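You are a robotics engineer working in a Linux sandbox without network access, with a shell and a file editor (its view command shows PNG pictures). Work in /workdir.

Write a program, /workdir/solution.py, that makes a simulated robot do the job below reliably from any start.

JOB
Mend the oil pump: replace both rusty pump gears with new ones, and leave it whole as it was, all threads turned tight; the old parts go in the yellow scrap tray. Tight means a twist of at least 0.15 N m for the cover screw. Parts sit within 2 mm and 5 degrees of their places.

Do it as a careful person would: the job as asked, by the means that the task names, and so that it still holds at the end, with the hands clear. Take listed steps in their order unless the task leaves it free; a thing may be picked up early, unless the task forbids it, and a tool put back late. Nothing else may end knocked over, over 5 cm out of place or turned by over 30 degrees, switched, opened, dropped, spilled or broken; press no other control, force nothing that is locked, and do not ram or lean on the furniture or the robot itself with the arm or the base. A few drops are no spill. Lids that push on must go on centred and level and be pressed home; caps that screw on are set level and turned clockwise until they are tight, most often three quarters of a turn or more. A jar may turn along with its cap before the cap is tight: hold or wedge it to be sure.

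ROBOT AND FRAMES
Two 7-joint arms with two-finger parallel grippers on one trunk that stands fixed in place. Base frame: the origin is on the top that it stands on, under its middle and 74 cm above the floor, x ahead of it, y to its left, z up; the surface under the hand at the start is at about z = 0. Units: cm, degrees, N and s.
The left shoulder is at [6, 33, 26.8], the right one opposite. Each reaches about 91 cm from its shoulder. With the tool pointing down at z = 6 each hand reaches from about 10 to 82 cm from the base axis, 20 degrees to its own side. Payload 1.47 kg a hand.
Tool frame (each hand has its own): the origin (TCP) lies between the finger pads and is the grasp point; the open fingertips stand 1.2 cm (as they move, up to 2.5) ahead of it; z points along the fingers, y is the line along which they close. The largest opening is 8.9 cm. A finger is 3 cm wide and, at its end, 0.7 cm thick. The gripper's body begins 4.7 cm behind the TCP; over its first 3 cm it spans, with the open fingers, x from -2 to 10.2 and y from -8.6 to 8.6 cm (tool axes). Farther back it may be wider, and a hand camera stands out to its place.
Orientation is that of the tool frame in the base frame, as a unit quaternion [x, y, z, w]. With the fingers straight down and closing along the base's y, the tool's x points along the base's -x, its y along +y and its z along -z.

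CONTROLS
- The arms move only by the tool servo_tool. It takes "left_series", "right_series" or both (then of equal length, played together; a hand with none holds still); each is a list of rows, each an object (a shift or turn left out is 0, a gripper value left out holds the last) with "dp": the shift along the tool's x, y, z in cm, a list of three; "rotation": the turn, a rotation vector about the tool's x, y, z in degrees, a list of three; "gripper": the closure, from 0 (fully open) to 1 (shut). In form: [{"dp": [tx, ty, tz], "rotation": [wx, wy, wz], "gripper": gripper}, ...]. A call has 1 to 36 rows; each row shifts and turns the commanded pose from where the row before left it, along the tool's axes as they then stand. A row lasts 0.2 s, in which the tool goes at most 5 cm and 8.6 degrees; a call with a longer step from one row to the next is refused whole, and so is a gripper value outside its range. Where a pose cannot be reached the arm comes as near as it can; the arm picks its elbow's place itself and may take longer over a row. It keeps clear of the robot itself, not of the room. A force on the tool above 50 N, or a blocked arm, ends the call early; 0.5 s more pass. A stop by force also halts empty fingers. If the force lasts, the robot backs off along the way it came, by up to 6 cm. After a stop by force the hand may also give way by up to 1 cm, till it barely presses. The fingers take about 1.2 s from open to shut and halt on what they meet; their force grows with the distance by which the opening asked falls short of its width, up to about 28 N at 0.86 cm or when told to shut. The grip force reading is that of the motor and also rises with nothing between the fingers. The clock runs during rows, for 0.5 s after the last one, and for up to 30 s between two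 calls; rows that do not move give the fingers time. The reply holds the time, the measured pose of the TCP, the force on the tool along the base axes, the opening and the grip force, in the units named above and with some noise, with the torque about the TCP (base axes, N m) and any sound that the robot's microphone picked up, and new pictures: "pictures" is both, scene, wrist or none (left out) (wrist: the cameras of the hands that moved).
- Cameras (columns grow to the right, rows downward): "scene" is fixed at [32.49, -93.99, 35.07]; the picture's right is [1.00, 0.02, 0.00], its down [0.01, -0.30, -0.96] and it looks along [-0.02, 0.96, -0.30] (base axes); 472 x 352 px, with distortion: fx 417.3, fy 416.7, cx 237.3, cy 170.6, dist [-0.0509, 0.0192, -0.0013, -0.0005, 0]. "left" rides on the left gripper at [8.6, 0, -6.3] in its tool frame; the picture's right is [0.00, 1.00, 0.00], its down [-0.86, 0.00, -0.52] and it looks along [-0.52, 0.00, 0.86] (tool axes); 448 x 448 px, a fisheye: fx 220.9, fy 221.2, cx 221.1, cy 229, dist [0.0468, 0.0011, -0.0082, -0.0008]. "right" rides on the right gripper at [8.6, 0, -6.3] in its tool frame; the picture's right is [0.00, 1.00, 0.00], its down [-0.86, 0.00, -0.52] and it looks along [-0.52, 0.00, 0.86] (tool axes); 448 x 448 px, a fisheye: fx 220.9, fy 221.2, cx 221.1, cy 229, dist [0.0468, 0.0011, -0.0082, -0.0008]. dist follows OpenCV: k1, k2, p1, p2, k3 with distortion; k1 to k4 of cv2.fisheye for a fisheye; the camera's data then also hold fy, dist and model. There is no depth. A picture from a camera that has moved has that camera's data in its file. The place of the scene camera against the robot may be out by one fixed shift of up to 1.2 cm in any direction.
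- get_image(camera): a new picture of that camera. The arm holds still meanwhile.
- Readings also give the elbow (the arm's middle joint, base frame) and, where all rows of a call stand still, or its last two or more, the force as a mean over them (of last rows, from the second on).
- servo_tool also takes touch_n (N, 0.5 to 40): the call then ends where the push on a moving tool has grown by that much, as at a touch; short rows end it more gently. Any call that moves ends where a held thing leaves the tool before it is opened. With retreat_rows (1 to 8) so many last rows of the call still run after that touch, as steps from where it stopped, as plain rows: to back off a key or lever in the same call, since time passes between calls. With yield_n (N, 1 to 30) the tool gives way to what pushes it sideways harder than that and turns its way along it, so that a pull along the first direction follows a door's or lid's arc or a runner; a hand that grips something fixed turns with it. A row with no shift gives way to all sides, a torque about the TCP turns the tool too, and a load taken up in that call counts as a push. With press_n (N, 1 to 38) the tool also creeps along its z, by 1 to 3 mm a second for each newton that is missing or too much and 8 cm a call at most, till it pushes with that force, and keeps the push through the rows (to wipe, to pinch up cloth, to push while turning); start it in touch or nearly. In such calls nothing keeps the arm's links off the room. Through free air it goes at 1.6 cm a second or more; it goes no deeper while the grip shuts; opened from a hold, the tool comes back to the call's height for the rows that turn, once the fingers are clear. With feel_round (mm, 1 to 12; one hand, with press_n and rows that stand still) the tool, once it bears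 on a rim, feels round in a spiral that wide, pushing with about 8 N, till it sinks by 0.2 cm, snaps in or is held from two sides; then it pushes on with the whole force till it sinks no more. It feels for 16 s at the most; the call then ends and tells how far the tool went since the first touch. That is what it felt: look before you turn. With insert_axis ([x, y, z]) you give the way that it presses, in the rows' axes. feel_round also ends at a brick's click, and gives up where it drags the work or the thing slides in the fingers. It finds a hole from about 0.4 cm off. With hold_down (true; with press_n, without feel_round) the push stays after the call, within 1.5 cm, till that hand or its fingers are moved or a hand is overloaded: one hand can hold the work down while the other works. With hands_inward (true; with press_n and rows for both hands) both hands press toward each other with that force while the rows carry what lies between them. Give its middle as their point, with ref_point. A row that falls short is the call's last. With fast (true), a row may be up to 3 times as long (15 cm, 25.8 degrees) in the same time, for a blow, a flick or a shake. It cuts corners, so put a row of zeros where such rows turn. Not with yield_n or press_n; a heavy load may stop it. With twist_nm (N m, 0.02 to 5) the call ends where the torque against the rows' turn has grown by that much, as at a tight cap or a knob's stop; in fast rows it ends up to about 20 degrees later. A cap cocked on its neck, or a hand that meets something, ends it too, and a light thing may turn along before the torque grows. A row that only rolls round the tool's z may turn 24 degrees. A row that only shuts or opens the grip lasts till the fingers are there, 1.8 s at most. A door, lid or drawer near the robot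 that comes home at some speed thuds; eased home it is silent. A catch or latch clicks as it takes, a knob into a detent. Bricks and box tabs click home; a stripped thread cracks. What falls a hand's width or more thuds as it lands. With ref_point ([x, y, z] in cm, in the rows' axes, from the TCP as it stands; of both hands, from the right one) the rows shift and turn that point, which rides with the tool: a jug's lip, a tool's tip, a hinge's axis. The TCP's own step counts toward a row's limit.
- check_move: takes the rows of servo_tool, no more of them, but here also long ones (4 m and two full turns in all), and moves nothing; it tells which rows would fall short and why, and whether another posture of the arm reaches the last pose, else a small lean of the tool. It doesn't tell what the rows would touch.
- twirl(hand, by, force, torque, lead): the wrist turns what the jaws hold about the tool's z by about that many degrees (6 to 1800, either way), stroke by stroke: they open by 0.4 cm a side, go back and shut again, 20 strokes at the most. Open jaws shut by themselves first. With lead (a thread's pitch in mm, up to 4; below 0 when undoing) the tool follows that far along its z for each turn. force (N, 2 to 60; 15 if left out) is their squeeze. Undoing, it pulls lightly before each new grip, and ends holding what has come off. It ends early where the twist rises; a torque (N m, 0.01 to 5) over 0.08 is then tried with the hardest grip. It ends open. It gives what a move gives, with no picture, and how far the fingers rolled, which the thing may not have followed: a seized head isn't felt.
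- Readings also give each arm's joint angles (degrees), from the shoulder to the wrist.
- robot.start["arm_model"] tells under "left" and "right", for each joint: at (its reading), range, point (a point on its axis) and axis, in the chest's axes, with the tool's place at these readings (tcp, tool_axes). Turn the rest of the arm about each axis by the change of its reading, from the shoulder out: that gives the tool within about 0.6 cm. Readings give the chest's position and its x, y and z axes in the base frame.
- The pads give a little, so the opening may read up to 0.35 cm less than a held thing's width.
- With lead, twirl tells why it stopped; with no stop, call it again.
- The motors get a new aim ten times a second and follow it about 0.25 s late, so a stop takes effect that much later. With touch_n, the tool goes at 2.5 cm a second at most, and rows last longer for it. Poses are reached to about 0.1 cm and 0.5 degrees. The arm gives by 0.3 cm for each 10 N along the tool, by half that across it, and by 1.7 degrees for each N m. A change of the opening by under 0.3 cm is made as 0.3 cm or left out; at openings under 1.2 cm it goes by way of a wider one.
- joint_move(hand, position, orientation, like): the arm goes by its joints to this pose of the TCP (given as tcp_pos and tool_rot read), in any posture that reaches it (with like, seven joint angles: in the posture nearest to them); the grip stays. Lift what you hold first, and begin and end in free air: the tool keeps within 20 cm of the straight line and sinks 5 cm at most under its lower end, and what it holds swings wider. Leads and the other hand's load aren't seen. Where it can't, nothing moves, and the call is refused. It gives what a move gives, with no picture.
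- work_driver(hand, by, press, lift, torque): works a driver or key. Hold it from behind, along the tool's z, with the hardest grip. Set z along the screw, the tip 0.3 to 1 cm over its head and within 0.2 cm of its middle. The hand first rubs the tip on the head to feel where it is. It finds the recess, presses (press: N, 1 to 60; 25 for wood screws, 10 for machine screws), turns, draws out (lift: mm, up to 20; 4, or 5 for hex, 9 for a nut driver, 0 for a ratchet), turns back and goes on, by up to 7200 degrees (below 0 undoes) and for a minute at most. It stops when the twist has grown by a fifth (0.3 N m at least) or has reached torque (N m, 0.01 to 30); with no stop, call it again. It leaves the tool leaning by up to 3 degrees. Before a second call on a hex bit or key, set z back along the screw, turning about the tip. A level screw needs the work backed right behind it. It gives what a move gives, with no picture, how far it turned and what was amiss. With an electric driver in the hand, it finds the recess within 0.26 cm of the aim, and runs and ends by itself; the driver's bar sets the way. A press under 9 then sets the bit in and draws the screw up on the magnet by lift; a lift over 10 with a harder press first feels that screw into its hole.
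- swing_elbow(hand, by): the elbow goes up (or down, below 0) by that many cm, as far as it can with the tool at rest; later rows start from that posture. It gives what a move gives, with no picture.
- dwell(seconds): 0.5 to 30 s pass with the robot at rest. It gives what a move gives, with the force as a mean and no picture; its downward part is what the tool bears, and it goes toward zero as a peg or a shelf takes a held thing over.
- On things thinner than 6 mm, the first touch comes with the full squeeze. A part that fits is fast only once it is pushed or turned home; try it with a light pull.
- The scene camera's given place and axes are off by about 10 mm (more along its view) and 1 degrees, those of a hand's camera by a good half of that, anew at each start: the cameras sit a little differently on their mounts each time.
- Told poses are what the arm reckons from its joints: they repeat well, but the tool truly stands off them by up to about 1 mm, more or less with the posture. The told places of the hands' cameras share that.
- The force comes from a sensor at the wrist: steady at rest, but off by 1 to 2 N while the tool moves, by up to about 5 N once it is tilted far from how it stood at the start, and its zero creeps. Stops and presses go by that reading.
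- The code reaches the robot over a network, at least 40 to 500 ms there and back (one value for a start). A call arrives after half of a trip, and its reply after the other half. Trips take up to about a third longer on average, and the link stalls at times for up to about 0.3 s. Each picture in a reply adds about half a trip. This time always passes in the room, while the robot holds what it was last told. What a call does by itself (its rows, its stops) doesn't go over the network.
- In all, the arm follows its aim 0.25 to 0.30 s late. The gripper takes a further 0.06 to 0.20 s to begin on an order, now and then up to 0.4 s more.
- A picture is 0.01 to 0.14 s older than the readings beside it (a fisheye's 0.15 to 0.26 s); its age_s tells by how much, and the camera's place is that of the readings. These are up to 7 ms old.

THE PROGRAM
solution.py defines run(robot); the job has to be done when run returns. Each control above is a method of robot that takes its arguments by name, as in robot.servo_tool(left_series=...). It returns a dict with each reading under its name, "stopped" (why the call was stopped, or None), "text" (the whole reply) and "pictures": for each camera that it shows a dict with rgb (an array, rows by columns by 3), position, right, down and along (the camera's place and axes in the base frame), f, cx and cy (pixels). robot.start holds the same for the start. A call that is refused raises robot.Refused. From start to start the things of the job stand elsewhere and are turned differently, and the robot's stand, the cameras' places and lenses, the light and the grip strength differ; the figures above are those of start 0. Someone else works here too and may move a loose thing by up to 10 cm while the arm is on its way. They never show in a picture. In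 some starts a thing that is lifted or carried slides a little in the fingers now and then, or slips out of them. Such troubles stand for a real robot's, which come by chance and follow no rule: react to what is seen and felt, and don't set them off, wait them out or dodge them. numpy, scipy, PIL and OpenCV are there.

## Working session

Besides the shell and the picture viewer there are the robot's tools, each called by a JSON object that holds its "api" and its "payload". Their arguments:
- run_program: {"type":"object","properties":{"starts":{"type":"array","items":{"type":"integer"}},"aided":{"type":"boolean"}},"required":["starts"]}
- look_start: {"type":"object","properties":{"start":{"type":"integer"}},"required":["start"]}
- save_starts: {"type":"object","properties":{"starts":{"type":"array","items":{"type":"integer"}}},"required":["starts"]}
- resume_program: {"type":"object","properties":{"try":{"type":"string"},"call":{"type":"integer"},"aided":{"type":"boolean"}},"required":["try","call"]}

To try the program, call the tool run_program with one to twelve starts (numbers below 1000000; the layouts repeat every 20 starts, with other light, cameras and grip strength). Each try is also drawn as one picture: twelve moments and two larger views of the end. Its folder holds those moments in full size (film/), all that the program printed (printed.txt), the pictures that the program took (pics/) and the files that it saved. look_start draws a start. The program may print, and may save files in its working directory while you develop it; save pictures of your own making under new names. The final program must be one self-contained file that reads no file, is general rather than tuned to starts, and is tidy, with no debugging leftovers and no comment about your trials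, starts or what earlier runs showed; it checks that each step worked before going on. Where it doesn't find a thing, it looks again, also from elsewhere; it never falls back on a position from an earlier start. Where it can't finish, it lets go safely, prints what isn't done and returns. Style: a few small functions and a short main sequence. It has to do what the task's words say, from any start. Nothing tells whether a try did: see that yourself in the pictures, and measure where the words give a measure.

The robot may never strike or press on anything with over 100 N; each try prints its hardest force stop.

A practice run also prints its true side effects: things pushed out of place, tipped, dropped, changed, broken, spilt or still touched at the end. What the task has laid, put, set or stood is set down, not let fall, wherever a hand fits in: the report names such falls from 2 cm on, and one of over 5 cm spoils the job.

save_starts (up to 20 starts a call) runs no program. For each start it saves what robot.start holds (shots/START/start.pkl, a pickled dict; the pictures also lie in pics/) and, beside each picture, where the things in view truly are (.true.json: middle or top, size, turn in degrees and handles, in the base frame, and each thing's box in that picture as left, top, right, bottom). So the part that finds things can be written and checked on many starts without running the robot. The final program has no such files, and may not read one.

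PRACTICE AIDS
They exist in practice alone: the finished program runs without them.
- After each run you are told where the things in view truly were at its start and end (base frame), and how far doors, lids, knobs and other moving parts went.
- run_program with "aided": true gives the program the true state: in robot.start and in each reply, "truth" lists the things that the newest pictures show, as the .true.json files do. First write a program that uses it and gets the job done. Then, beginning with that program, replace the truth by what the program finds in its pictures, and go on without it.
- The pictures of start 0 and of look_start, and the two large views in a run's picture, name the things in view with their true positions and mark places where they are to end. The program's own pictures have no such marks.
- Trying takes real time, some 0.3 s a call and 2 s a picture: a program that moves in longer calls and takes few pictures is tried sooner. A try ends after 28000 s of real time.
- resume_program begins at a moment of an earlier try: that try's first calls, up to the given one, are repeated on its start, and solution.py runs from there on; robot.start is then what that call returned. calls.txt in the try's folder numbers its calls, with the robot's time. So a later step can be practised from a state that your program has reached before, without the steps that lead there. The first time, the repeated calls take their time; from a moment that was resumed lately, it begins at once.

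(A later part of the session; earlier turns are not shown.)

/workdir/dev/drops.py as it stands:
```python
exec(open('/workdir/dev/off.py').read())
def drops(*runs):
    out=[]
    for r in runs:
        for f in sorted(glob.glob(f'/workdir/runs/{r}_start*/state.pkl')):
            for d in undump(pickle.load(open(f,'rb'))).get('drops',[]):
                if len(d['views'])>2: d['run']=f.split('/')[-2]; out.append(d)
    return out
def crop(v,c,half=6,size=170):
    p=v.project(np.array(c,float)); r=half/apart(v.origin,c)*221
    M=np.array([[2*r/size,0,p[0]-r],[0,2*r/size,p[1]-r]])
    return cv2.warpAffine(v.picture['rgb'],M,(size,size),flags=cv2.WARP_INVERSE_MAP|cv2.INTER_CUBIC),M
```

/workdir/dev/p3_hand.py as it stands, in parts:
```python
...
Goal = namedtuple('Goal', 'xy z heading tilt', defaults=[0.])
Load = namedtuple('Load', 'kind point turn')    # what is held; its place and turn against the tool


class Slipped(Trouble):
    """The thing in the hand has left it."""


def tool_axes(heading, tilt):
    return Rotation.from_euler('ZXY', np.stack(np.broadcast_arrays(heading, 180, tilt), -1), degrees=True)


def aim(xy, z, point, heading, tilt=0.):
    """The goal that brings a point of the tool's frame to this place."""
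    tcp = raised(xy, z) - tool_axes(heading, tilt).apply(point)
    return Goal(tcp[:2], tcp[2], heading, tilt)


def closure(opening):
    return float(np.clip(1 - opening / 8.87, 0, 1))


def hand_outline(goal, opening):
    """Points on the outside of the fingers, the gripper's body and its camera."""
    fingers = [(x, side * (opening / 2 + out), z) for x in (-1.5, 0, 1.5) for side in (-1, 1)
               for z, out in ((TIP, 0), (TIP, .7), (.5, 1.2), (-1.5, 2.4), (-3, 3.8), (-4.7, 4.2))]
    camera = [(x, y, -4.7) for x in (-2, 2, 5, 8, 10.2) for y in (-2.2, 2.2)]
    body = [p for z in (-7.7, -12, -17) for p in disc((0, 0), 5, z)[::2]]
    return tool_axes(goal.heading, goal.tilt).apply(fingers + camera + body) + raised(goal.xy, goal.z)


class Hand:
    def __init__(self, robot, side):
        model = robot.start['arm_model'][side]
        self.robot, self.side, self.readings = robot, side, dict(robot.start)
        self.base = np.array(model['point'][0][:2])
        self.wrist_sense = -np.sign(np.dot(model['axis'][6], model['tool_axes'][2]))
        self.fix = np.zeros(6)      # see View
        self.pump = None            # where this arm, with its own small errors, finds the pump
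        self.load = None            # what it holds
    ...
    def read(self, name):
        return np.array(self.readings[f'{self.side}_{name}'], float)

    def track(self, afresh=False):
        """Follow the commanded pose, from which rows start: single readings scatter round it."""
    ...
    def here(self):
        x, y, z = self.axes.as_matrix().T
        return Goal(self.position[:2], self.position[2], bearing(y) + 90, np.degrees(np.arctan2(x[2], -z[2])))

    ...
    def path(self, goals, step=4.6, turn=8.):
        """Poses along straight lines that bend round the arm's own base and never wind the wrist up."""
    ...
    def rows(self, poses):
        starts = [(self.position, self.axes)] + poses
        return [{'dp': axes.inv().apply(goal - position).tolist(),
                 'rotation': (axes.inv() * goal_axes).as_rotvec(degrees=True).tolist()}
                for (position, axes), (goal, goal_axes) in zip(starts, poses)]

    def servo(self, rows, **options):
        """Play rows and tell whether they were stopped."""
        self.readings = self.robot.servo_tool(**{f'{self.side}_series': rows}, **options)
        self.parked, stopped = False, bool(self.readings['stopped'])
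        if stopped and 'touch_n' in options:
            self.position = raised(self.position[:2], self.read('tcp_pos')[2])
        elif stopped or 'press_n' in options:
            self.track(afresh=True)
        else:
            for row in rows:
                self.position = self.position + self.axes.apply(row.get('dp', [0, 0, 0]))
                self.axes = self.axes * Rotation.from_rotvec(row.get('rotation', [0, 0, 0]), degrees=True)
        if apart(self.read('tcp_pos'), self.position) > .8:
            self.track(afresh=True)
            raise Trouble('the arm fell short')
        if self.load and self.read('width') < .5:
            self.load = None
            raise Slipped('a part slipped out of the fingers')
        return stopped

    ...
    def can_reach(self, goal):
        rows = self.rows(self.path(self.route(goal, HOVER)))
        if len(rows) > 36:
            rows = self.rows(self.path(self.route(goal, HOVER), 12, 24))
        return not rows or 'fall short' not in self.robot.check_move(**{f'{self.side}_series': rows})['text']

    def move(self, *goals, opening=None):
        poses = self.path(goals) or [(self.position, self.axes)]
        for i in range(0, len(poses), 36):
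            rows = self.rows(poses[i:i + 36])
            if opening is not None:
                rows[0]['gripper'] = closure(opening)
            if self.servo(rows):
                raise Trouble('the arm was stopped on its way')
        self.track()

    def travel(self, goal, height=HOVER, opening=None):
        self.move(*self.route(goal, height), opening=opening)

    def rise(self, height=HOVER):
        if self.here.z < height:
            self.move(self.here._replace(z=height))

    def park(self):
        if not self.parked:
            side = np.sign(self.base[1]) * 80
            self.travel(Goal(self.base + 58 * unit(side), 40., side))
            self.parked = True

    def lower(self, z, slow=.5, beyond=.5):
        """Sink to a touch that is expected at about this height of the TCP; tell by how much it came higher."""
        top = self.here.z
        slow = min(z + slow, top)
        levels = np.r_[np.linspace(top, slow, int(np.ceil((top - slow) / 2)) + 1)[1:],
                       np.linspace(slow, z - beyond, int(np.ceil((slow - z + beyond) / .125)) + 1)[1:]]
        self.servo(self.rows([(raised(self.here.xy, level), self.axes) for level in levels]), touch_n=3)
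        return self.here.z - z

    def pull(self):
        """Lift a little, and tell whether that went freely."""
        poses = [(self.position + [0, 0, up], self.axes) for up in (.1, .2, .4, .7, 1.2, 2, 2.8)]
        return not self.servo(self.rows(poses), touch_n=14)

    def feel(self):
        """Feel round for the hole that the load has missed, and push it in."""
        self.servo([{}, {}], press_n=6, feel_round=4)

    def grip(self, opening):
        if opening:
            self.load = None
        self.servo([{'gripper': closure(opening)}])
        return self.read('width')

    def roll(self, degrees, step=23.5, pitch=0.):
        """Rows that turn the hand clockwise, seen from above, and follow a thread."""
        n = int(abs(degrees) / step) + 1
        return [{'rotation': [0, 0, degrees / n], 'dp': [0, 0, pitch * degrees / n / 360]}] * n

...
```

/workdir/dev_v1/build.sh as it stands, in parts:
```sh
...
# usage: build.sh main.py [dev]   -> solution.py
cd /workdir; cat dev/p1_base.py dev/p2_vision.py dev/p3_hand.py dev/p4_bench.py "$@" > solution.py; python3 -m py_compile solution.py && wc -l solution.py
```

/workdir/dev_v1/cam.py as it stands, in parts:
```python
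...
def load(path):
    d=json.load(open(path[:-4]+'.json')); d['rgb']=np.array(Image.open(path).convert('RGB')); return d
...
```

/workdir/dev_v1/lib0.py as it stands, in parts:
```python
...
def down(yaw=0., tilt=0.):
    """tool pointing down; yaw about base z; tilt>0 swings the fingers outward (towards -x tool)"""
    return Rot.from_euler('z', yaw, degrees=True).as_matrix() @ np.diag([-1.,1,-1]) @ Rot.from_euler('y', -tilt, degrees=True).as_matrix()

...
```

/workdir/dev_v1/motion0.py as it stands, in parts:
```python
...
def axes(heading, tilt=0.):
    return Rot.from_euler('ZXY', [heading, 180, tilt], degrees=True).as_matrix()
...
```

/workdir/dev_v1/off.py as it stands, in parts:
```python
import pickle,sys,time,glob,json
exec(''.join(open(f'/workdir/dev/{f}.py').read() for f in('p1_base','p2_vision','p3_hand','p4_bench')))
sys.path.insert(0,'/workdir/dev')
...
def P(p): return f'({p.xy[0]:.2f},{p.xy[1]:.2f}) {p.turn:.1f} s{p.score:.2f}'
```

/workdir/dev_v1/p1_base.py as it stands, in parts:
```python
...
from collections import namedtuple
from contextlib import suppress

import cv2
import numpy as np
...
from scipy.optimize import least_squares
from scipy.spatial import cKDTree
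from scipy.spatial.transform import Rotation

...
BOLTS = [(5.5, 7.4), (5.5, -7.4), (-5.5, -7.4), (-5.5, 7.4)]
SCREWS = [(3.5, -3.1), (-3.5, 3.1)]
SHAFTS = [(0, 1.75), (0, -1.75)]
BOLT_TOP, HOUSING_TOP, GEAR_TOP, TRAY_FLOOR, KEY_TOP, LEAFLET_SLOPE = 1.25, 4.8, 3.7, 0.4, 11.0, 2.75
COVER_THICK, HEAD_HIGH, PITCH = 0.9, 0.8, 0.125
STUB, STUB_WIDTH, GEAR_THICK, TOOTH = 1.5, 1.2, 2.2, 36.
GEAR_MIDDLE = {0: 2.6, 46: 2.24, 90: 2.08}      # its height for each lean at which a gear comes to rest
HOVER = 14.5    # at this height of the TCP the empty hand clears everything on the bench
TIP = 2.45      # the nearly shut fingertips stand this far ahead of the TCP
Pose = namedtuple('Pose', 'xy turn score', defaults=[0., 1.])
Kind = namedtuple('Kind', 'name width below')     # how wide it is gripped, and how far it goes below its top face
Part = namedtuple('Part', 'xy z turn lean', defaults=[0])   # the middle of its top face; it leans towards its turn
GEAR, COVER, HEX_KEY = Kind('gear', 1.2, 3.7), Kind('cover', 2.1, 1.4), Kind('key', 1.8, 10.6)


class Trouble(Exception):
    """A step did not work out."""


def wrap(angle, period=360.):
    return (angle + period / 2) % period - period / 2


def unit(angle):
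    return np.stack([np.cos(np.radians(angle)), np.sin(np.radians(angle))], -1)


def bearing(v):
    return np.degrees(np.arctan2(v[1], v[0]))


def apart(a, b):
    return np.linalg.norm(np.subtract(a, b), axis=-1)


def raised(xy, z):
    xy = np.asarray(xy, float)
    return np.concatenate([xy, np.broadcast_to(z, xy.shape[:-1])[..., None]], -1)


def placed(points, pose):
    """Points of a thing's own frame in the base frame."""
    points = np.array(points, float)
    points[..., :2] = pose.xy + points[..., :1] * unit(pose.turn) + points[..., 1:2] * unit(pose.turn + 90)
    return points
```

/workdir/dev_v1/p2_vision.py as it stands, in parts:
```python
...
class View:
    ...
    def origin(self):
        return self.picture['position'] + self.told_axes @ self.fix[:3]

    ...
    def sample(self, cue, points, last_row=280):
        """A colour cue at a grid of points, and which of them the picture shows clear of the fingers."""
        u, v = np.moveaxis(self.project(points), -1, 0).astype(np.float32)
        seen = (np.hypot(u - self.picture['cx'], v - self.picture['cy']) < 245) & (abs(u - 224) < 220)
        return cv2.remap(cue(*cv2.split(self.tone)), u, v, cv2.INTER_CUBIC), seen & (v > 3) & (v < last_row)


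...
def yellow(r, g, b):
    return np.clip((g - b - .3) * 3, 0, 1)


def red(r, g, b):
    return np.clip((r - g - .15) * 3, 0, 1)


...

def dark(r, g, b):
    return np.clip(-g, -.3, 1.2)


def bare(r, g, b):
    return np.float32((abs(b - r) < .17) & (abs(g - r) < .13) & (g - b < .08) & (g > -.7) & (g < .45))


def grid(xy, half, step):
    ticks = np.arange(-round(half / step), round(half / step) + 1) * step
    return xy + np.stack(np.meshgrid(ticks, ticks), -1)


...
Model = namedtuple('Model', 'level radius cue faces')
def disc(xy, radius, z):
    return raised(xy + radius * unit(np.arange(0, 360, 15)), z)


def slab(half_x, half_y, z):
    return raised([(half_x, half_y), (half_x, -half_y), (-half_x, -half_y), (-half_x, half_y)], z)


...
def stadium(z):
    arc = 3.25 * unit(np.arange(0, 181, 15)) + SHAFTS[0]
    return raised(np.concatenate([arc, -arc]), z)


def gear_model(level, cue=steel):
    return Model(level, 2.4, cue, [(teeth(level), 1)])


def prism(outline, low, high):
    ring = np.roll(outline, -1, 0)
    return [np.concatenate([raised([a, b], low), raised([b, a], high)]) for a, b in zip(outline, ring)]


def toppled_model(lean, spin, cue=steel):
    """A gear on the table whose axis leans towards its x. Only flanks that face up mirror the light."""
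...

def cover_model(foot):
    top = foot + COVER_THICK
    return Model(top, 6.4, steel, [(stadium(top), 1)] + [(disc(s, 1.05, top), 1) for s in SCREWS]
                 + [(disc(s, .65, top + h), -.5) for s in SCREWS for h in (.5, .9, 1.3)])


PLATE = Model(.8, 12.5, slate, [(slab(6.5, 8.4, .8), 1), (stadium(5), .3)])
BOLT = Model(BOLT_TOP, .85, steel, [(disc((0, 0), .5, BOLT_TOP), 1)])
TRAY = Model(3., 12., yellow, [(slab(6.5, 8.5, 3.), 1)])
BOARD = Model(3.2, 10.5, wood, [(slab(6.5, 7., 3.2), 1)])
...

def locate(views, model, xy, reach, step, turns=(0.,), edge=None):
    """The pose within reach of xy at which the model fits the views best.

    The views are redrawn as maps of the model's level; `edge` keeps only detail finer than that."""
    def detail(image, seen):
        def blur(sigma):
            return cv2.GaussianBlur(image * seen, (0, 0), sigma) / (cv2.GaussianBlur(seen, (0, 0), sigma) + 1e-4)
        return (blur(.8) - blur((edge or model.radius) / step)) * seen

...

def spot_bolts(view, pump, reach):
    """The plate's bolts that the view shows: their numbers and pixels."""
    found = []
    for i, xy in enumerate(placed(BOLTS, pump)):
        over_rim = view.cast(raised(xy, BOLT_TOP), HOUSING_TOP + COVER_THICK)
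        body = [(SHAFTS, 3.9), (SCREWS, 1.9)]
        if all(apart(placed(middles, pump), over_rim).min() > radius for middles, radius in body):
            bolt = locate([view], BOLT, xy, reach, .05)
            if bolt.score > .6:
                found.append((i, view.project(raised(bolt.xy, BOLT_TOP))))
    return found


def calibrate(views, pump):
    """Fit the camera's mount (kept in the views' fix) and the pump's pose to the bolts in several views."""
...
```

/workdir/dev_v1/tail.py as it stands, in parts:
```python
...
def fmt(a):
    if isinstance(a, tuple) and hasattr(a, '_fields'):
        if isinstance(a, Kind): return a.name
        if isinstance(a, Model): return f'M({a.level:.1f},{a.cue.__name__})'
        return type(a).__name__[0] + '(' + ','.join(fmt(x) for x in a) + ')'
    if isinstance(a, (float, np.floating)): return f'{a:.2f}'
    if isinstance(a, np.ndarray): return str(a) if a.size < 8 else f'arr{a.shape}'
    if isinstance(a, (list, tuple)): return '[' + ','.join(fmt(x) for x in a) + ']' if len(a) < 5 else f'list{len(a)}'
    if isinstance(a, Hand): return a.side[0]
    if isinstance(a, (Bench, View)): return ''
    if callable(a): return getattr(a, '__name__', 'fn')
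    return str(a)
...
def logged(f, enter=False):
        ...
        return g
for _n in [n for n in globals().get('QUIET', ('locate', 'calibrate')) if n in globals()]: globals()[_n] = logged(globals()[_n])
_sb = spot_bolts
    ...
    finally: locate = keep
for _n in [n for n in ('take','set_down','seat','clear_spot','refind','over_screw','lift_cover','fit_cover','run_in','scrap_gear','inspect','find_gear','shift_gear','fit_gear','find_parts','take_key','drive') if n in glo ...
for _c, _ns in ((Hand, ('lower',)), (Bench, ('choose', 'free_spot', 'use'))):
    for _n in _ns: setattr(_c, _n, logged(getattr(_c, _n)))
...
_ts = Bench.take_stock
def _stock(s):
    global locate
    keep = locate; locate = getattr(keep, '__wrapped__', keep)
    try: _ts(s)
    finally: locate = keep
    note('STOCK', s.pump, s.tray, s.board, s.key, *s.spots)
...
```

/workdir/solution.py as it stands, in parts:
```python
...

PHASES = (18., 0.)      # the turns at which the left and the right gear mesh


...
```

View /tmp/a.png

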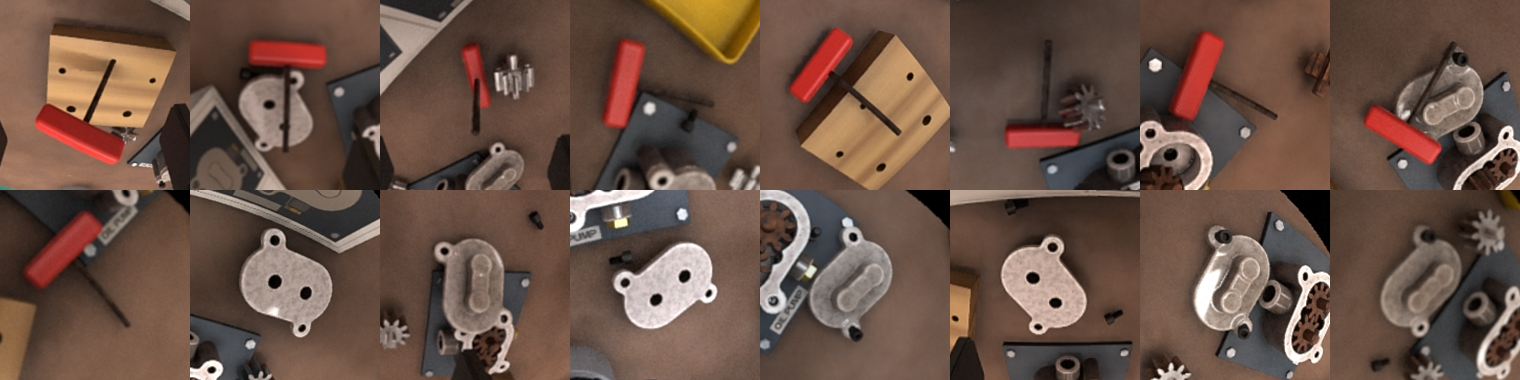

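```bash
cd /workdir; python3 --version; python3 - <<'E'
def sub(f, a, b, n=1):
    s=open(f).read(); assert a in s, (f,a); open(f,'w').write(s.replace(a,b,n))
f='dev/p1_base.py'
sub(f,'from scipy.spatial import cKDTree\n','')
sub(f,'from contextlib import suppress\n','from contextlib import suppress\nfrom itertools import chain\n')
sub(f,'''BOLT_TOP, HOUSING_TOP, GEAR_TOP, TRAY_FLOOR, KEY_TOP, LEAFLET_SLOPE = 1.25, 4.8, 3.7, 0.4, 11.0, 2.75
''','''PLATE_TOP, BOLT_TOP, HOUSING_TOP, COVER_TOP, GEAR_TOP = .8, 1.25, 4.8, 5.7, 3.7
TRAY_FLOOR, TRAY_TOP, BOARD_TOP, KEY_TOP, LEAFLET_SLOPE = .4, 3., 3.2, 11., 2.75
''')
s=open(f).read()
a=s.index("Kind = namedtuple"); b=s.index("class Trouble")
s=s[:a]+'''Part = namedtuple('Part', 'xy z turn lean', defaults=[0])   # the middle of its top face; it leans towards its turn


'''+s[b:]
open(f,'w').write(s)

f='dev/p2_vision.py'
sub(f,'''def dark(r, g, b):
    return np.clip(-g, -.3, 1.2)
''','''def rust(r, g, b):
    return np.clip((r - g - .04) * 14, 0, 1) * np.clip(-g * 5 - .5, 0, 1) * np.clip(3 - (r - g) * 6, 0, 1)


def grey(r, g, b):
    return np.clip((b - r - .08) * 12, 0, 1) * np.clip((g / 4 + r - b + .36) * 10, 0, 1)


def dark(r, g, b):
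    return np.maximum(np.clip(-g, -.6, 1.), red(r, g, b) * 2 - 1)
''')
sub(f,'''PLATE = Model(.8, 12.5, slate, [(slab(6.5, 8.4, .8), 1), (stadium(5), .3)])''','''def handle(low, high, middle=0.):
    outline = slab(.9, 3.75, 0)[:, :2] + (middle, 0)
    return [(face, 1) for face in [raised(outline, high), *prism(outline, low, high)]]


PLATE = Model(PLATE_TOP, 12.5, slate, [(slab(6.5, 8.4, PLATE_TOP), 1), (stadium(5), .3)])''')
s=open(f).read()
a=s.index("TRAY = Model("); b=s.index("def locate(")
s=s[:a]+'''TRAY = Model(TRAY_TOP, 12., yellow, [(slab(6.5, 8.5, TRAY_TOP), 1)])
BOARD = Model(BOARD_TOP, 10.5, wood, [(slab(6.5, 7., BOARD_TOP), 1)])
HOLE = Model(BOARD_TOP, 1., dark, [(disc((0, 0), .4, BOARD_TOP), 1)])
KEY = Model(KEY_TOP, 5., red, handle(9.1, KEY_TOP))
LYING_KEY = Model(.9, 7., dark, [(slab(5, .27, .9), .8), *handle(.1, 1.7, -4.4)])


'''+s[b:]
s=s.replace('''def spot_bolts(''','''def carve(views, cue, cells, floor):
    """The largest lump above the floor that shows this colour from all sides: its middle and its long way."""
    voxels = np.stack([raised(cells, z) for z in np.arange(.2, 13, .4)], 2)
    colour, seen = np.stack([view.sample(cue, voxels.reshape(len(cells), -1, 3)) for view in views], 1)
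    missed = np.sum((1 - np.clip(colour, 0, 1)) * seen, 0) / np.maximum(seen.sum(0), 1)
    solid = (np.clip(1 - 2 * missed, 0, 1) * (seen.sum(0) > 2)).reshape(voxels.shape[:3])
    solid[voxels[..., 2] < floor[..., None] + .2] = 0
    density = ndimage.gaussian_filter(solid, 3.2, mode='constant').ravel()
    if density.max() < .08:
        return None
    points = voxels.reshape(-1, 3)
    weights = solid.ravel() * (apart(points, points[density.argmax()]) < (6 if cue is red else 3))
    middle = np.average(points, 0, weights)
    return Part(middle[:2], middle[2], bearing(np.linalg.eigh(np.cov(points[:, :2].T, aweights=weights))[1][:, 1]))


def spot_bolts(''')
s=s.replace("HOUSING_TOP + COVER_THICK)","COVER_TOP)")
s=s.replace('''def cover_model(foot):
    top = foot + COVER_THICK
''','''def cover_model(top):
''')
open(f,'w').write(s)

f='dev/p3_hand.py'
s=open(f).read()
s=s.replace("""Load = namedtuple('Load', 'kind point turn')    # what is held; its place and turn against the tool


class Slipped(Trouble):
    \"\"\"The thing in the hand has left it.\"\"\"
""","""Load = namedtuple('Load', 'hold point turn')    # how a part is held; its place and turn against the tool
""")
s=s.replace("raise Slipped(","raise Trouble(")
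a=s.index("def hand_outline("); b=s.index("class Hand:")
s=s[:a]+'''def hand_outline(goal, openings):
    """Points on the outside of the fingers, the gripper's body and its camera."""
    profile = [(TIP, 0), (TIP, .7), (1.5, 1), (.5, 1.2), (-1.5, 2.4), (-3, 3.8), (-4.7, 4.2), (-4.7, 2.5), (-4.7, 1)]
    fingers = [(x, side * (opening / 2 + out), z) for x in np.linspace(-1.5, 1.5, 5) for side in (-1, 1)
               for opening in np.ravel(openings) for z, out in profile]
    camera = [(x, y, -4.7) for x in np.linspace(-2, 10.2, 11) for y in (-2.2, -.7, .7, 2.2)]
    body = [p for z in (-7.7, -10, -13, -17) for p in disc((0, 0), 5, z)]
    return tool_axes(goal.heading, goal.tilt).apply(fingers + camera + body) + raised(goal.xy, goal.z)


'''+s[b:]
s=s.replace('''        poses = self.path(goals) or [(self.position, self.axes)]
''','''        poses = self.path(goals, 2. if self.load else 4.6) or [(self.position, self.axes)]
''')
a=s.index("    def lower("); b=s.index("    def pull(")
s=s[:a]+'''    def lower(self, z, slow=.5, beyond=.5):
        """Sink to a touch that is expected at about this height of the TCP; tell by how much it came higher."""
        top = self.here.z
        slow = min(z + slow, top)
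        levels = np.r_[np.linspace(top, slow, min(6, int((top - slow) / 2) + 1) + 1)[1:],
                       np.linspace(slow, z - beyond, min(30, int(abs(slow - z + beyond) / .125) + 1) + 1)[1:]]
        self.servo(self.rows([(raised(self.here.xy, level), self.axes) for level in levels]), touch_n=3)
        return self.here.z - z

'''+s[b:]
s=s.replace('''        self.servo([{}, {}], press_n=6, feel_round=4)
''','''        self.servo([{}, {}], press_n=6, feel_round=5, insert_axis=self.axes.inv().apply([0, 0, -1]).tolist())
''')
s=s.replace('''    def roll(self, degrees, step=23.5, pitch=0.):
        """Rows that turn the hand clockwise, seen from above, and follow a thread."""
        n = int(abs(degrees) / step) + 1
''','''    def let_go(self):
        self.grip(self.read('width') + 1.1)

    def roll(self, degrees, pitch=0.):
        """Rows that turn the hand clockwise, seen from above, and follow a thread."""
        n = int(abs(degrees) / 23.5) + 1
''')
open(f,'w').write(s)
E
cat > dev/p4_bench.py <<'E'


# ---------------------------------------------------------------- the bench

CIRCLE = np.arange(0., 360, 15)
HALF_CIRCLE = np.arange(-90., 91, 10)
TEETH = np.arange(-3., 40, 3)
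CELL = .5
CELLS = np.stack(np.meshgrid(np.arange(0, 60, CELL), np.arange(-62, 62, CELL)), -1)

# Solids are made of rounded blocks: middle, half size, radius of the rounding, height.
PUMP_BLOCKS = [(0, 0, 6.5, 8.4, 0, PLATE_TOP), (0, 0, 0, 1.75, 3.25, HOUSING_TOP),
               (3.5, 0, 1.5, 1.2, 0, 4.5), (-3.5, 0, 2, .6, 0, 4.), *((*xy, 0, 0, .5, BOLT_TOP) for xy in BOLTS),
               *((*xy, 0, 0, 1.05, HOUSING_TOP) for xy in SCREWS), *((*xy, 0, 0, .6, 6.3) for xy in SHAFTS)]
COVER_BLOCKS = [(0, 0, 0, 1.75, 3.25, 0), (0, 0, 0, 1.75, 1.05, 1.6), *((*xy, 0, 0, 1.05, 1.3) for xy in SCREWS)]
TRAY_BLOCK, BOARD_BLOCK = (0, 0, 6.5, 8.5, 0, TRAY_TOP), (0, 0, 6.5, 7, 0, BOARD_TOP)
KEY_BLOCK, GEAR_BLOCK, POST_BLOCK = (0, 0, .9, 3.8, 0, KEY_TOP), (0, 0, 0, 0, 2.7, 5.2), (0, 0, 0, 0, 6.5, 30)


def beside(xy, blocks):
    """How far places lie outside each of these placed blocks, seen from above."""
    offset = xy[..., None, :] - blocks[:, :2]
    outside = abs(np.stack([np.sum(offset * unit(blocks[:, 6] + turn), -1) for turn in (0, 90)], -1)) - blocks[:, 2:4]
    return apart(np.maximum(outside, 0), 0) + np.minimum(outside.max(-1), 0) - blocks[:, 4]


class Bench:
    """What is known of the bench, and which hand goes where."""

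    def __init__(self, robot):
        self.hands = [Hand(robot, 'right'), Hand(robot, 'left')]
        self.hand = self.hands[0]
        self.free = np.zeros(CELLS.shape[:2], bool)
        self.pump = self.tray = self.board = None
        self.cover = self.key = None    # unknown while they are carried or lost
        self.home = None                # how the key stands in its board
        self.leaflet = []               # as placed blocks
        self.spots = []                 # where small things stand, the likeliest new gear first
        self.stray = None               # where a new gear was last, as long as it is not accounted for

    def look(self):
        view = self.hand.look()
        is_bare, seen = view.sample(bare, raised(CELLS, 0), last_row=235)
        seen &= apart(CELLS, view.origin[:2]) < .9 * view.origin[2]
        self.free[seen] = is_bare[seen] > .5
        return view

    def survey(self, x=26.):
        """Look the whole bench over, each hand its own side."""
        views = []
        for self.hand, other in (self.hands[::-1], self.hands):
            other.park()
            side = np.sign(self.hand.base[1])
            for y in (40, 22, 4):
                self.hand.travel(Goal(np.array([x, side * y]), 24., -90 * side), opening=9)
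                views.append(self.look())
        self.take_stock(views)

    def take_stock(self, views):
        """Find the known things, then the leaflet and whatever small things stand about."""
        if not self.pump:
            self.pump = pick_out(views, PLATE)
            self.cover = self.pump and Part(self.pump.xy, COVER_TOP, self.pump.turn)
        self.tray, self.board = pick_out(views, TRAY) or self.tray, pick_out(views, BOARD) or self.board
        self.key, self.leaflet, self.spots = pick_out(views, KEY) or self.key, [], []
        odd = np.full(CELLS.shape[:2], 2.)
        for view in views:
            plain, seen = view.sample(lambda *tone: bare(*tone) + red(*tone), raised(CELLS, 2.2))
            seen &= apart(CELLS, view.origin[:2]) < view.origin[2]
            odd[seen] = np.minimum(odd, ndimage.gaussian_filter(np.clip(1 - plain, 0, 1), .7))[seen]
        odd[self.relief(CELLS, .6) > 0] = 0
        large = ndimage.distance_transform_edt(ndimage.distance_transform_edt(odd > .4, CELL) < 3.5, CELL) < 5
        ahead = large & (odd > .4) & (odd < 2) & (CELLS[..., 0] > 35)
        slope = raised(CELLS, ahead.cumsum(1) * CELL * LEAFLET_SLOPE + 3)[::3, ::3][ahead[::3, ::3]]
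        self.leaflet = [(x, y, .75, .75, 0, top, 0) for x, y, top in slope if top < 40]
        odd = ndimage.gaussian_filter(np.where(large | (odd > 1), 0, odd), 1.4 / CELL)
        spots = CELLS[(odd == ndimage.maximum_filter(odd, 13)) & (odd > .12)]
        self.spots = sorted(spots, key=lambda xy: -max(
            locate([view], gear_model(GEAR_TOP), xy, 2.5, .15, TEETH, .6).score for view in views))

    def blocks(self):
        """All that is known to stand on the bench, with each block's turn added."""
        things = [(self.pump, PUMP_BLOCKS), (self.tray, [TRAY_BLOCK]), (self.board, [BOARD_BLOCK]),
                  (self.key, [KEY_BLOCK]), *((Pose(xy), [GEAR_BLOCK]) for xy in self.spots),
                  *((Pose(xy), [POST_BLOCK]) for xy in (np.zeros(2), *(hand.base for hand in self.hands)))]
        if self.cover:
            things.append((self.cover, np.add(COVER_BLOCKS, [0, 0, 0, 0, 0, self.cover.z])))
        return np.array([(*placed(block[:2], pose), *block[2:], pose.turn)
                         for pose, blocks in things if pose for block in blocks] + self.leaflet)

    def relief(self, xy, margin=0.):
        """The height of the known things at these places."""
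        blocks = self.blocks()
        return np.array([np.where(beside(row, blocks) < margin, blocks[:, 5], 0).max(-1) for row in xy])

    def clearance(self, goal, openings):
        points, blocks = hand_outline(goal, openings), self.blocks()
        blocks = blocks[beside(goal.xy, blocks) < 20]
        return np.maximum(beside(points[:, :2], blocks), points[:, 2:] - blocks[:, 5]).min(initial=9)

    def use(self, first, *others):
        """Bring in the hand that reaches all these places best, or at least the first."""
        def ease(hand):
            slack = min(3, *(hand.slack(xy) for xy in (first, *others)))
            return slack + 10 * min(0, hand.slack(first)) + .1 * (hand is self.hand)

        self.hand = max(self.hands, key=ease)
        for hand in self.hands:
            if hand is not self.hand:
                hand.park()
        if self.hand.pump is None:
            self.measure_pump()
        return self.hand

    def choose(self, goals, openings=2.2, room=-9.):
        """The handiest of these goals that the hand reaches with at least this much room round it."""
        hand, options = self.hand, []
        for goal in goals:
            swing, slack, clearance = hand.swing(goal), hand.slack(goal.xy), self.clearance(goal, openings)
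            if abs(swing) < 168 and slack > -10 and clearance > room:
                twist = abs(swing - hand.wrist) / 300 + max(0, abs(swing) - 130) / 30
                options.append((twist - min(2.5, clearance) - min(4, slack) / 2, goal))
        for _, goal in sorted(options, key=lambda option: option[0]):
            if hand.can_reach(goal):
                return goal
        raise Trouble('a place is out of reach')

    def carry(self, goal):
        """Bring the load over the goal, no higher than it takes to clear the pump or the key."""
        hand = self.hand
        way = [position[:2] for position, _ in hand.path([goal])] + [goal.xy]
        past_key = self.key and apart(way, self.key.xy).min() < (12 if hand.load.hold is BY_RIDGE else 8)
        floor = KEY_TOP if past_key else COVER_TOP + 1.6 if self.cover and self.cover.z > 4 else HOUSING_TOP + STUB
        height = floor + 1.3 + hand.load.hold.below + hand.load.point[2]
        hand.travel(goal._replace(z=height), height)

    def look_at(self, xy, z=HOVER, headings=CIRCLE, lead=7.):
        """A view with the camera about over this place."""
        goals = [Goal(xy - lead * unit(heading), z, heading) for heading in headings]
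        self.hand.travel(self.choose(goals, self.hand.read('width'), .5))
        return self.look()

    def look_twice(self, xy, z=HOVER, lead=5.):
        """Views of a place from two sides."""
        first = self.look_at(xy, z, lead=lead)
        return [first, self.look_at(xy, z, self.hand.here.heading + np.arange(105, 256, 15), lead)]

    def look_round(self, xy):
        """Slanting views of a place from all the sides that the hand gets to."""
        views = []
        for side in bearing(xy - self.hand.base) + np.arange(-150, 151, 60):
            with suppress(Trouble):
                views.append(self.look_at(xy + 11 * unit(side), 16, side + np.arange(-90, 91, 30), 8.6))
        return views

    def measure_pump(self):
        """Calibrate the hand's camera on the pump's bolts, seen from several sides and heights."""
        hand, views = self.hand, []
        outward = bearing(self.pump.xy - hand.base)
        for swing, z, lead in ((-130, 22, 9), (-110, HOVER, 5), (-40, HOVER, 11), (0, HOVER, 4),
                               (50, 22, 6), (110, HOVER, 11), (130, HOVER, 5)):
            headings = outward + swing + np.array([-15, 0, 15])
            options = [Goal(self.pump.xy - k * lead * unit(h), z, h) for h in headings for k in (1, .6, .2)]
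            with suppress(Trouble):
                hand.travel(self.choose([goal for goal in options if hand.slack(goal.xy) > 0][:3]), opening=9)
                views.append(self.look())
        pump = views and calibrate(views, self.pump)
        if not pump or pump.score < 12:
            raise Trouble("the pump's bolts were not seen well")
        hand.pump = self.pump = pump

    def free_spot(self, room=8.5):
        """A bare place near the pump that the hand reaches."""
        free = ndimage.binary_closing(self.free) & (self.relief(CELLS) == 0)
        space = ndimage.distance_transform_edt(np.pad(free, 1), CELL)[1:-1, 1:-1]
        merit = np.minimum(space, room) + np.minimum(self.hand.slack(CELLS), 6) - apart(CELLS, self.pump.xy) / 15
        return CELLS[np.unravel_index(merit.argmax(), merit.shape)]

    def clear_spot(self):
        """A free spot that a fresh look has borne out."""
        for _ in range(4):
            xy = self.free_spot()
            self.look_at(xy, 20)
            if apart(xy, self.free_spot()) < 2.5:
                break
        return self.free_spot()


def pick_out(views, model):
    """Find a large thing anywhere in these views."""
    finds = [(locate([view], model, view.origin[:2], 24, .5, HALF_CIRCLE), view) for view in views]
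    rough, view = max(finds, key=lambda find: find[0].score)
    pose = locate([view], model, rough.xy, 4, .2, rough.turn + np.arange(-12, 13, 3))
    return pose if pose.score > .5 else None
E
cat > dev/p5_job.py <<'E'


# ---------------------------------------------------------------- handling
# A way to hold a part: the grip's width and its play, the opening to come with, how far the part reaches below
# its top face, whether the fingertips rest on that face (it then hangs level), and how unsure its height is.

Hold = namedtuple('Hold', 'width play opening below rests doubt')
BY_STUB = Hold(1.2, .3, 2.3, 3.7, True, .4)
BY_STUB_ASLANT = Hold(1.2, .3, 3.2, 3.7, False, .4)
BY_TEETH = Hold(4.1, 2.5, 7.2, 3.5, False, 1.2)
BY_RIDGE = Hold(2.1, .5, 3.6, 1.4, True, 1.5)
BY_HANDLE = Hold(1.8, .3, 3.6, 10.6, False, .4)
BY_ONE_ARM = Hold(2., 1., 4.6, 9.6, False, 1.2)
BY_BOTH_ENDS = Hold(7.6, .4, 9., 10.6, False, .4)
PLACES = [np.array([x, y]) for x in (15., 38.) for y in (-57., -34., -11., 11., 34., 57.)]


def grasp(hand, hold, goal):
    """Shut the fingers on a part, and tell how much higher than expected they came to rest."""
    hand.travel(goal._replace(z=max(HOVER, goal.z + 3)), opening=hold.opening)
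    early = hand.lower(goal.z, slow=hold.doubt + .1, beyond=(hold.doubt + .1) * hold.rests)
    if abs(early) > hold.doubt or abs(hand.grip(0) - hold.width) > hold.play:
        hand.grip(hold.opening)
        raise Trouble('the fingers did not get hold of a part')
    return early


def take(hand, hold, part, goal):
    top = raised(part.xy, part.z + grasp(hand, hold, goal) * hold.rests)
    point = hand.axes.inv().apply(top - hand.read('tcp_pos')) * [1, 0, 1]
    hand.load = Load(hold, point, part.turn - hand.here.heading)
    if not hand.pull():
        hand.lower(goal.z)
        hand.let_go()
        raise Trouble('a part did not come free')


def snatch(bench, hold, lump, headings):
    """Take a part whose pose is only roughly known, with the fingers as far down as there is room."""
    openings = np.linspace(hold.width, hold.opening, 4)
    for tips in np.maximum(lump.z - np.arange(1.5, -1.3, -.3), .3):
        try:
            goal = bench.choose([Goal(lump.xy, tips + TIP, heading) for heading in headings], openings, .05)
        except Trouble:
            continue
        return take(bench.hand, hold, lump, goal)
    raise Trouble('there is no room for the fingers')


def bring(bench, xy, z, turns, tilt):
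    """Carry the load over a place, in the handiest of these turns; tell the goal that would put it there."""
    hand = bench.hand
    goals = [aim(xy, z, hand.load.point, turn - hand.load.turn, tilt) for turn in turns]
    goal = bench.choose(goals, hand.read('width') + 1.1)
    bench.carry(goal)
    return goal


def set_down(bench, xy, z, turns=CIRCLE, tilt=0., doubt=1.5):
    """Lower the load till it stands, let go, and tell how it stands."""
    hand = bench.hand
    goal = bring(bench, xy, z, turns, tilt)
    if hand.lower(goal.z, slow=doubt, beyond=1.) > doubt + .3:
        raise Trouble('something is in the way')
    part = Part(xy, z, goal.heading + hand.load.turn)
    hand.let_go()
    hand.rise()
    if bench.stray is not None:
        bench.spots, bench.stray = [xy, *bench.spots], None
    return part


def seat(bench, xy, z, turns, tilt=0.):
    """Lower the load into its place and let go. It may have slid down in the fingers by a centimetre."""
    hand = bench.hand
    for _ in range(3):
        goal = bring(bench, xy, z, turns, tilt)
        if hand.lower(goal.z, slow=3.) > .25:
            hand.feel()
        if hand.here.z < goal.z + 1.1:
            return hand.let_go()
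        hand.pull()
    raise Trouble('a part would not go into its place')


def press_home(hand, top):
    """Press on a part's face with the open fingers, and check that it has gone right down."""
    if hand.lower(top + TIP) > .2:
        hand.servo([{}] * 8, press_n=10)
    early = hand.here.z - top - TIP
    hand.rise()
    if early > .4:
        raise Trouble('a part stands proud of its place')


# ---------------------------------------------------------------- finding things again

def refind(bench, model, pose, z):
    """A large thing's pose now; it may have been moved."""
    for reach in (12, 3):
        rough = locate([bench.look_at(pose.xy, z)], model, pose.xy, reach, .3, pose.turn + HALF_CIRCLE)
        shift, pose = apart(rough.xy, pose.xy), rough
        if shift < 2.5:
            break
    if pose.score < .35:
        raise Trouble('a thing was not found where it had been')
    return pose


def search(bench, finder, places):
    """Look round one place after another, and yield what the finder makes out there."""
    for xy in places:
        for _ in range(3):
            bench.use(xy, bench.pump.xy)
            views = bench.look_round(xy)
            part = finder(views, xy) if len(views) > 2 else None
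            if not part or apart(part.xy, xy) < 6:
                break
            xy = part.xy
        if part:
            bench.use(part.xy, bench.pump.xy)
            yield part


def outward_from(*places):
    return [*places, *sorted(PLACES, key=lambda xy: apart(xy, places[0]))]


def first(finds, name):
    for part in finds:
        return part
    raise Trouble(f'{name} was found nowhere')


def lumps(bench, cue, places):
    """Search for a thing of this colour. Rust in the tray is no find, and steel on steel can't be made out."""
    def finder(views, xy):
        cells = grid(xy, 14, .4)
        floor = bench.relief(cells, .2)
        hidden = ~np.isin(floor, (0, PLATE_TOP, BOARD_TOP)) if cue is grey else (floor == TRAY_TOP) & (cue is rust)
        return carve(views, cue, cells, floor + 99 * hidden)

    return search(bench, finder, places)


# ---------------------------------------------------------------- the cover and its screws

def make_out_cover(views, xy):
    tops = COVER_THICK + np.array([0, 1.2, 2.5, HOUSING_TOP, HOUSING_TOP + STUB])
    fits = [(locate(views, cover_model(top), xy, 12, .3, HALF_CIRCLE, 1.2), top) for top in tops]
    rough, top = max(fits, key=lambda fit: fit[0].score)
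    pose = locate(views, cover_model(top), rough.xy, .6, .06, rough.turn + np.arange(-8, 9, 2), .6)
    return Part(pose.xy, top, pose.turn) if rough.score > .45 else None


def find_cover(bench):
    places = outward_from((bench.cover or bench.pump).xy)
    bench.cover = None
    bench.cover = first(search(bench, make_out_cover, places), 'the cover')


def take_cover(bench, cover):
    goals = [aim(cover.xy, cover.z, (0, 0, TIP), cover.turn + side) for side in (-90, 90)]
    goal, bench.cover = bench.choose(goals, BY_RIDGE.opening), None
    take(bench.hand, BY_RIDGE, cover, goal)


def spin_screws(bench, sense):
    """Turn both screws right out or in with the fingertips, which slip on a head that has come down."""
    hand = bench.use(bench.pump.xy)
    for xy in placed(SCREWS, hand.pump):
        hand.travel(Goal(xy, HOVER, bearing(xy - hand.base) + 140 * sense), opening=1.9)
        if hand.lower(COVER_TOP + TIP + .2, slow=1.4, beyond=0) > .4:
            raise Trouble('the fingers did not get round a screw')
        for _ in range(6):
            if abs(hand.grip(0) - 1.3) > .3:
                raise Trouble('there is no screw between the fingers')
            hand.servo(hand.roll(280 * sense, PITCH))
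            hand.servo([{'gripper': closure(1.9)}] + hand.roll(-280 * sense, PITCH))


def lift_cover(bench):
    """Undo the screws and put the cover aside with them still in their holes."""
    if not bench.cover:
        find_cover(bench)
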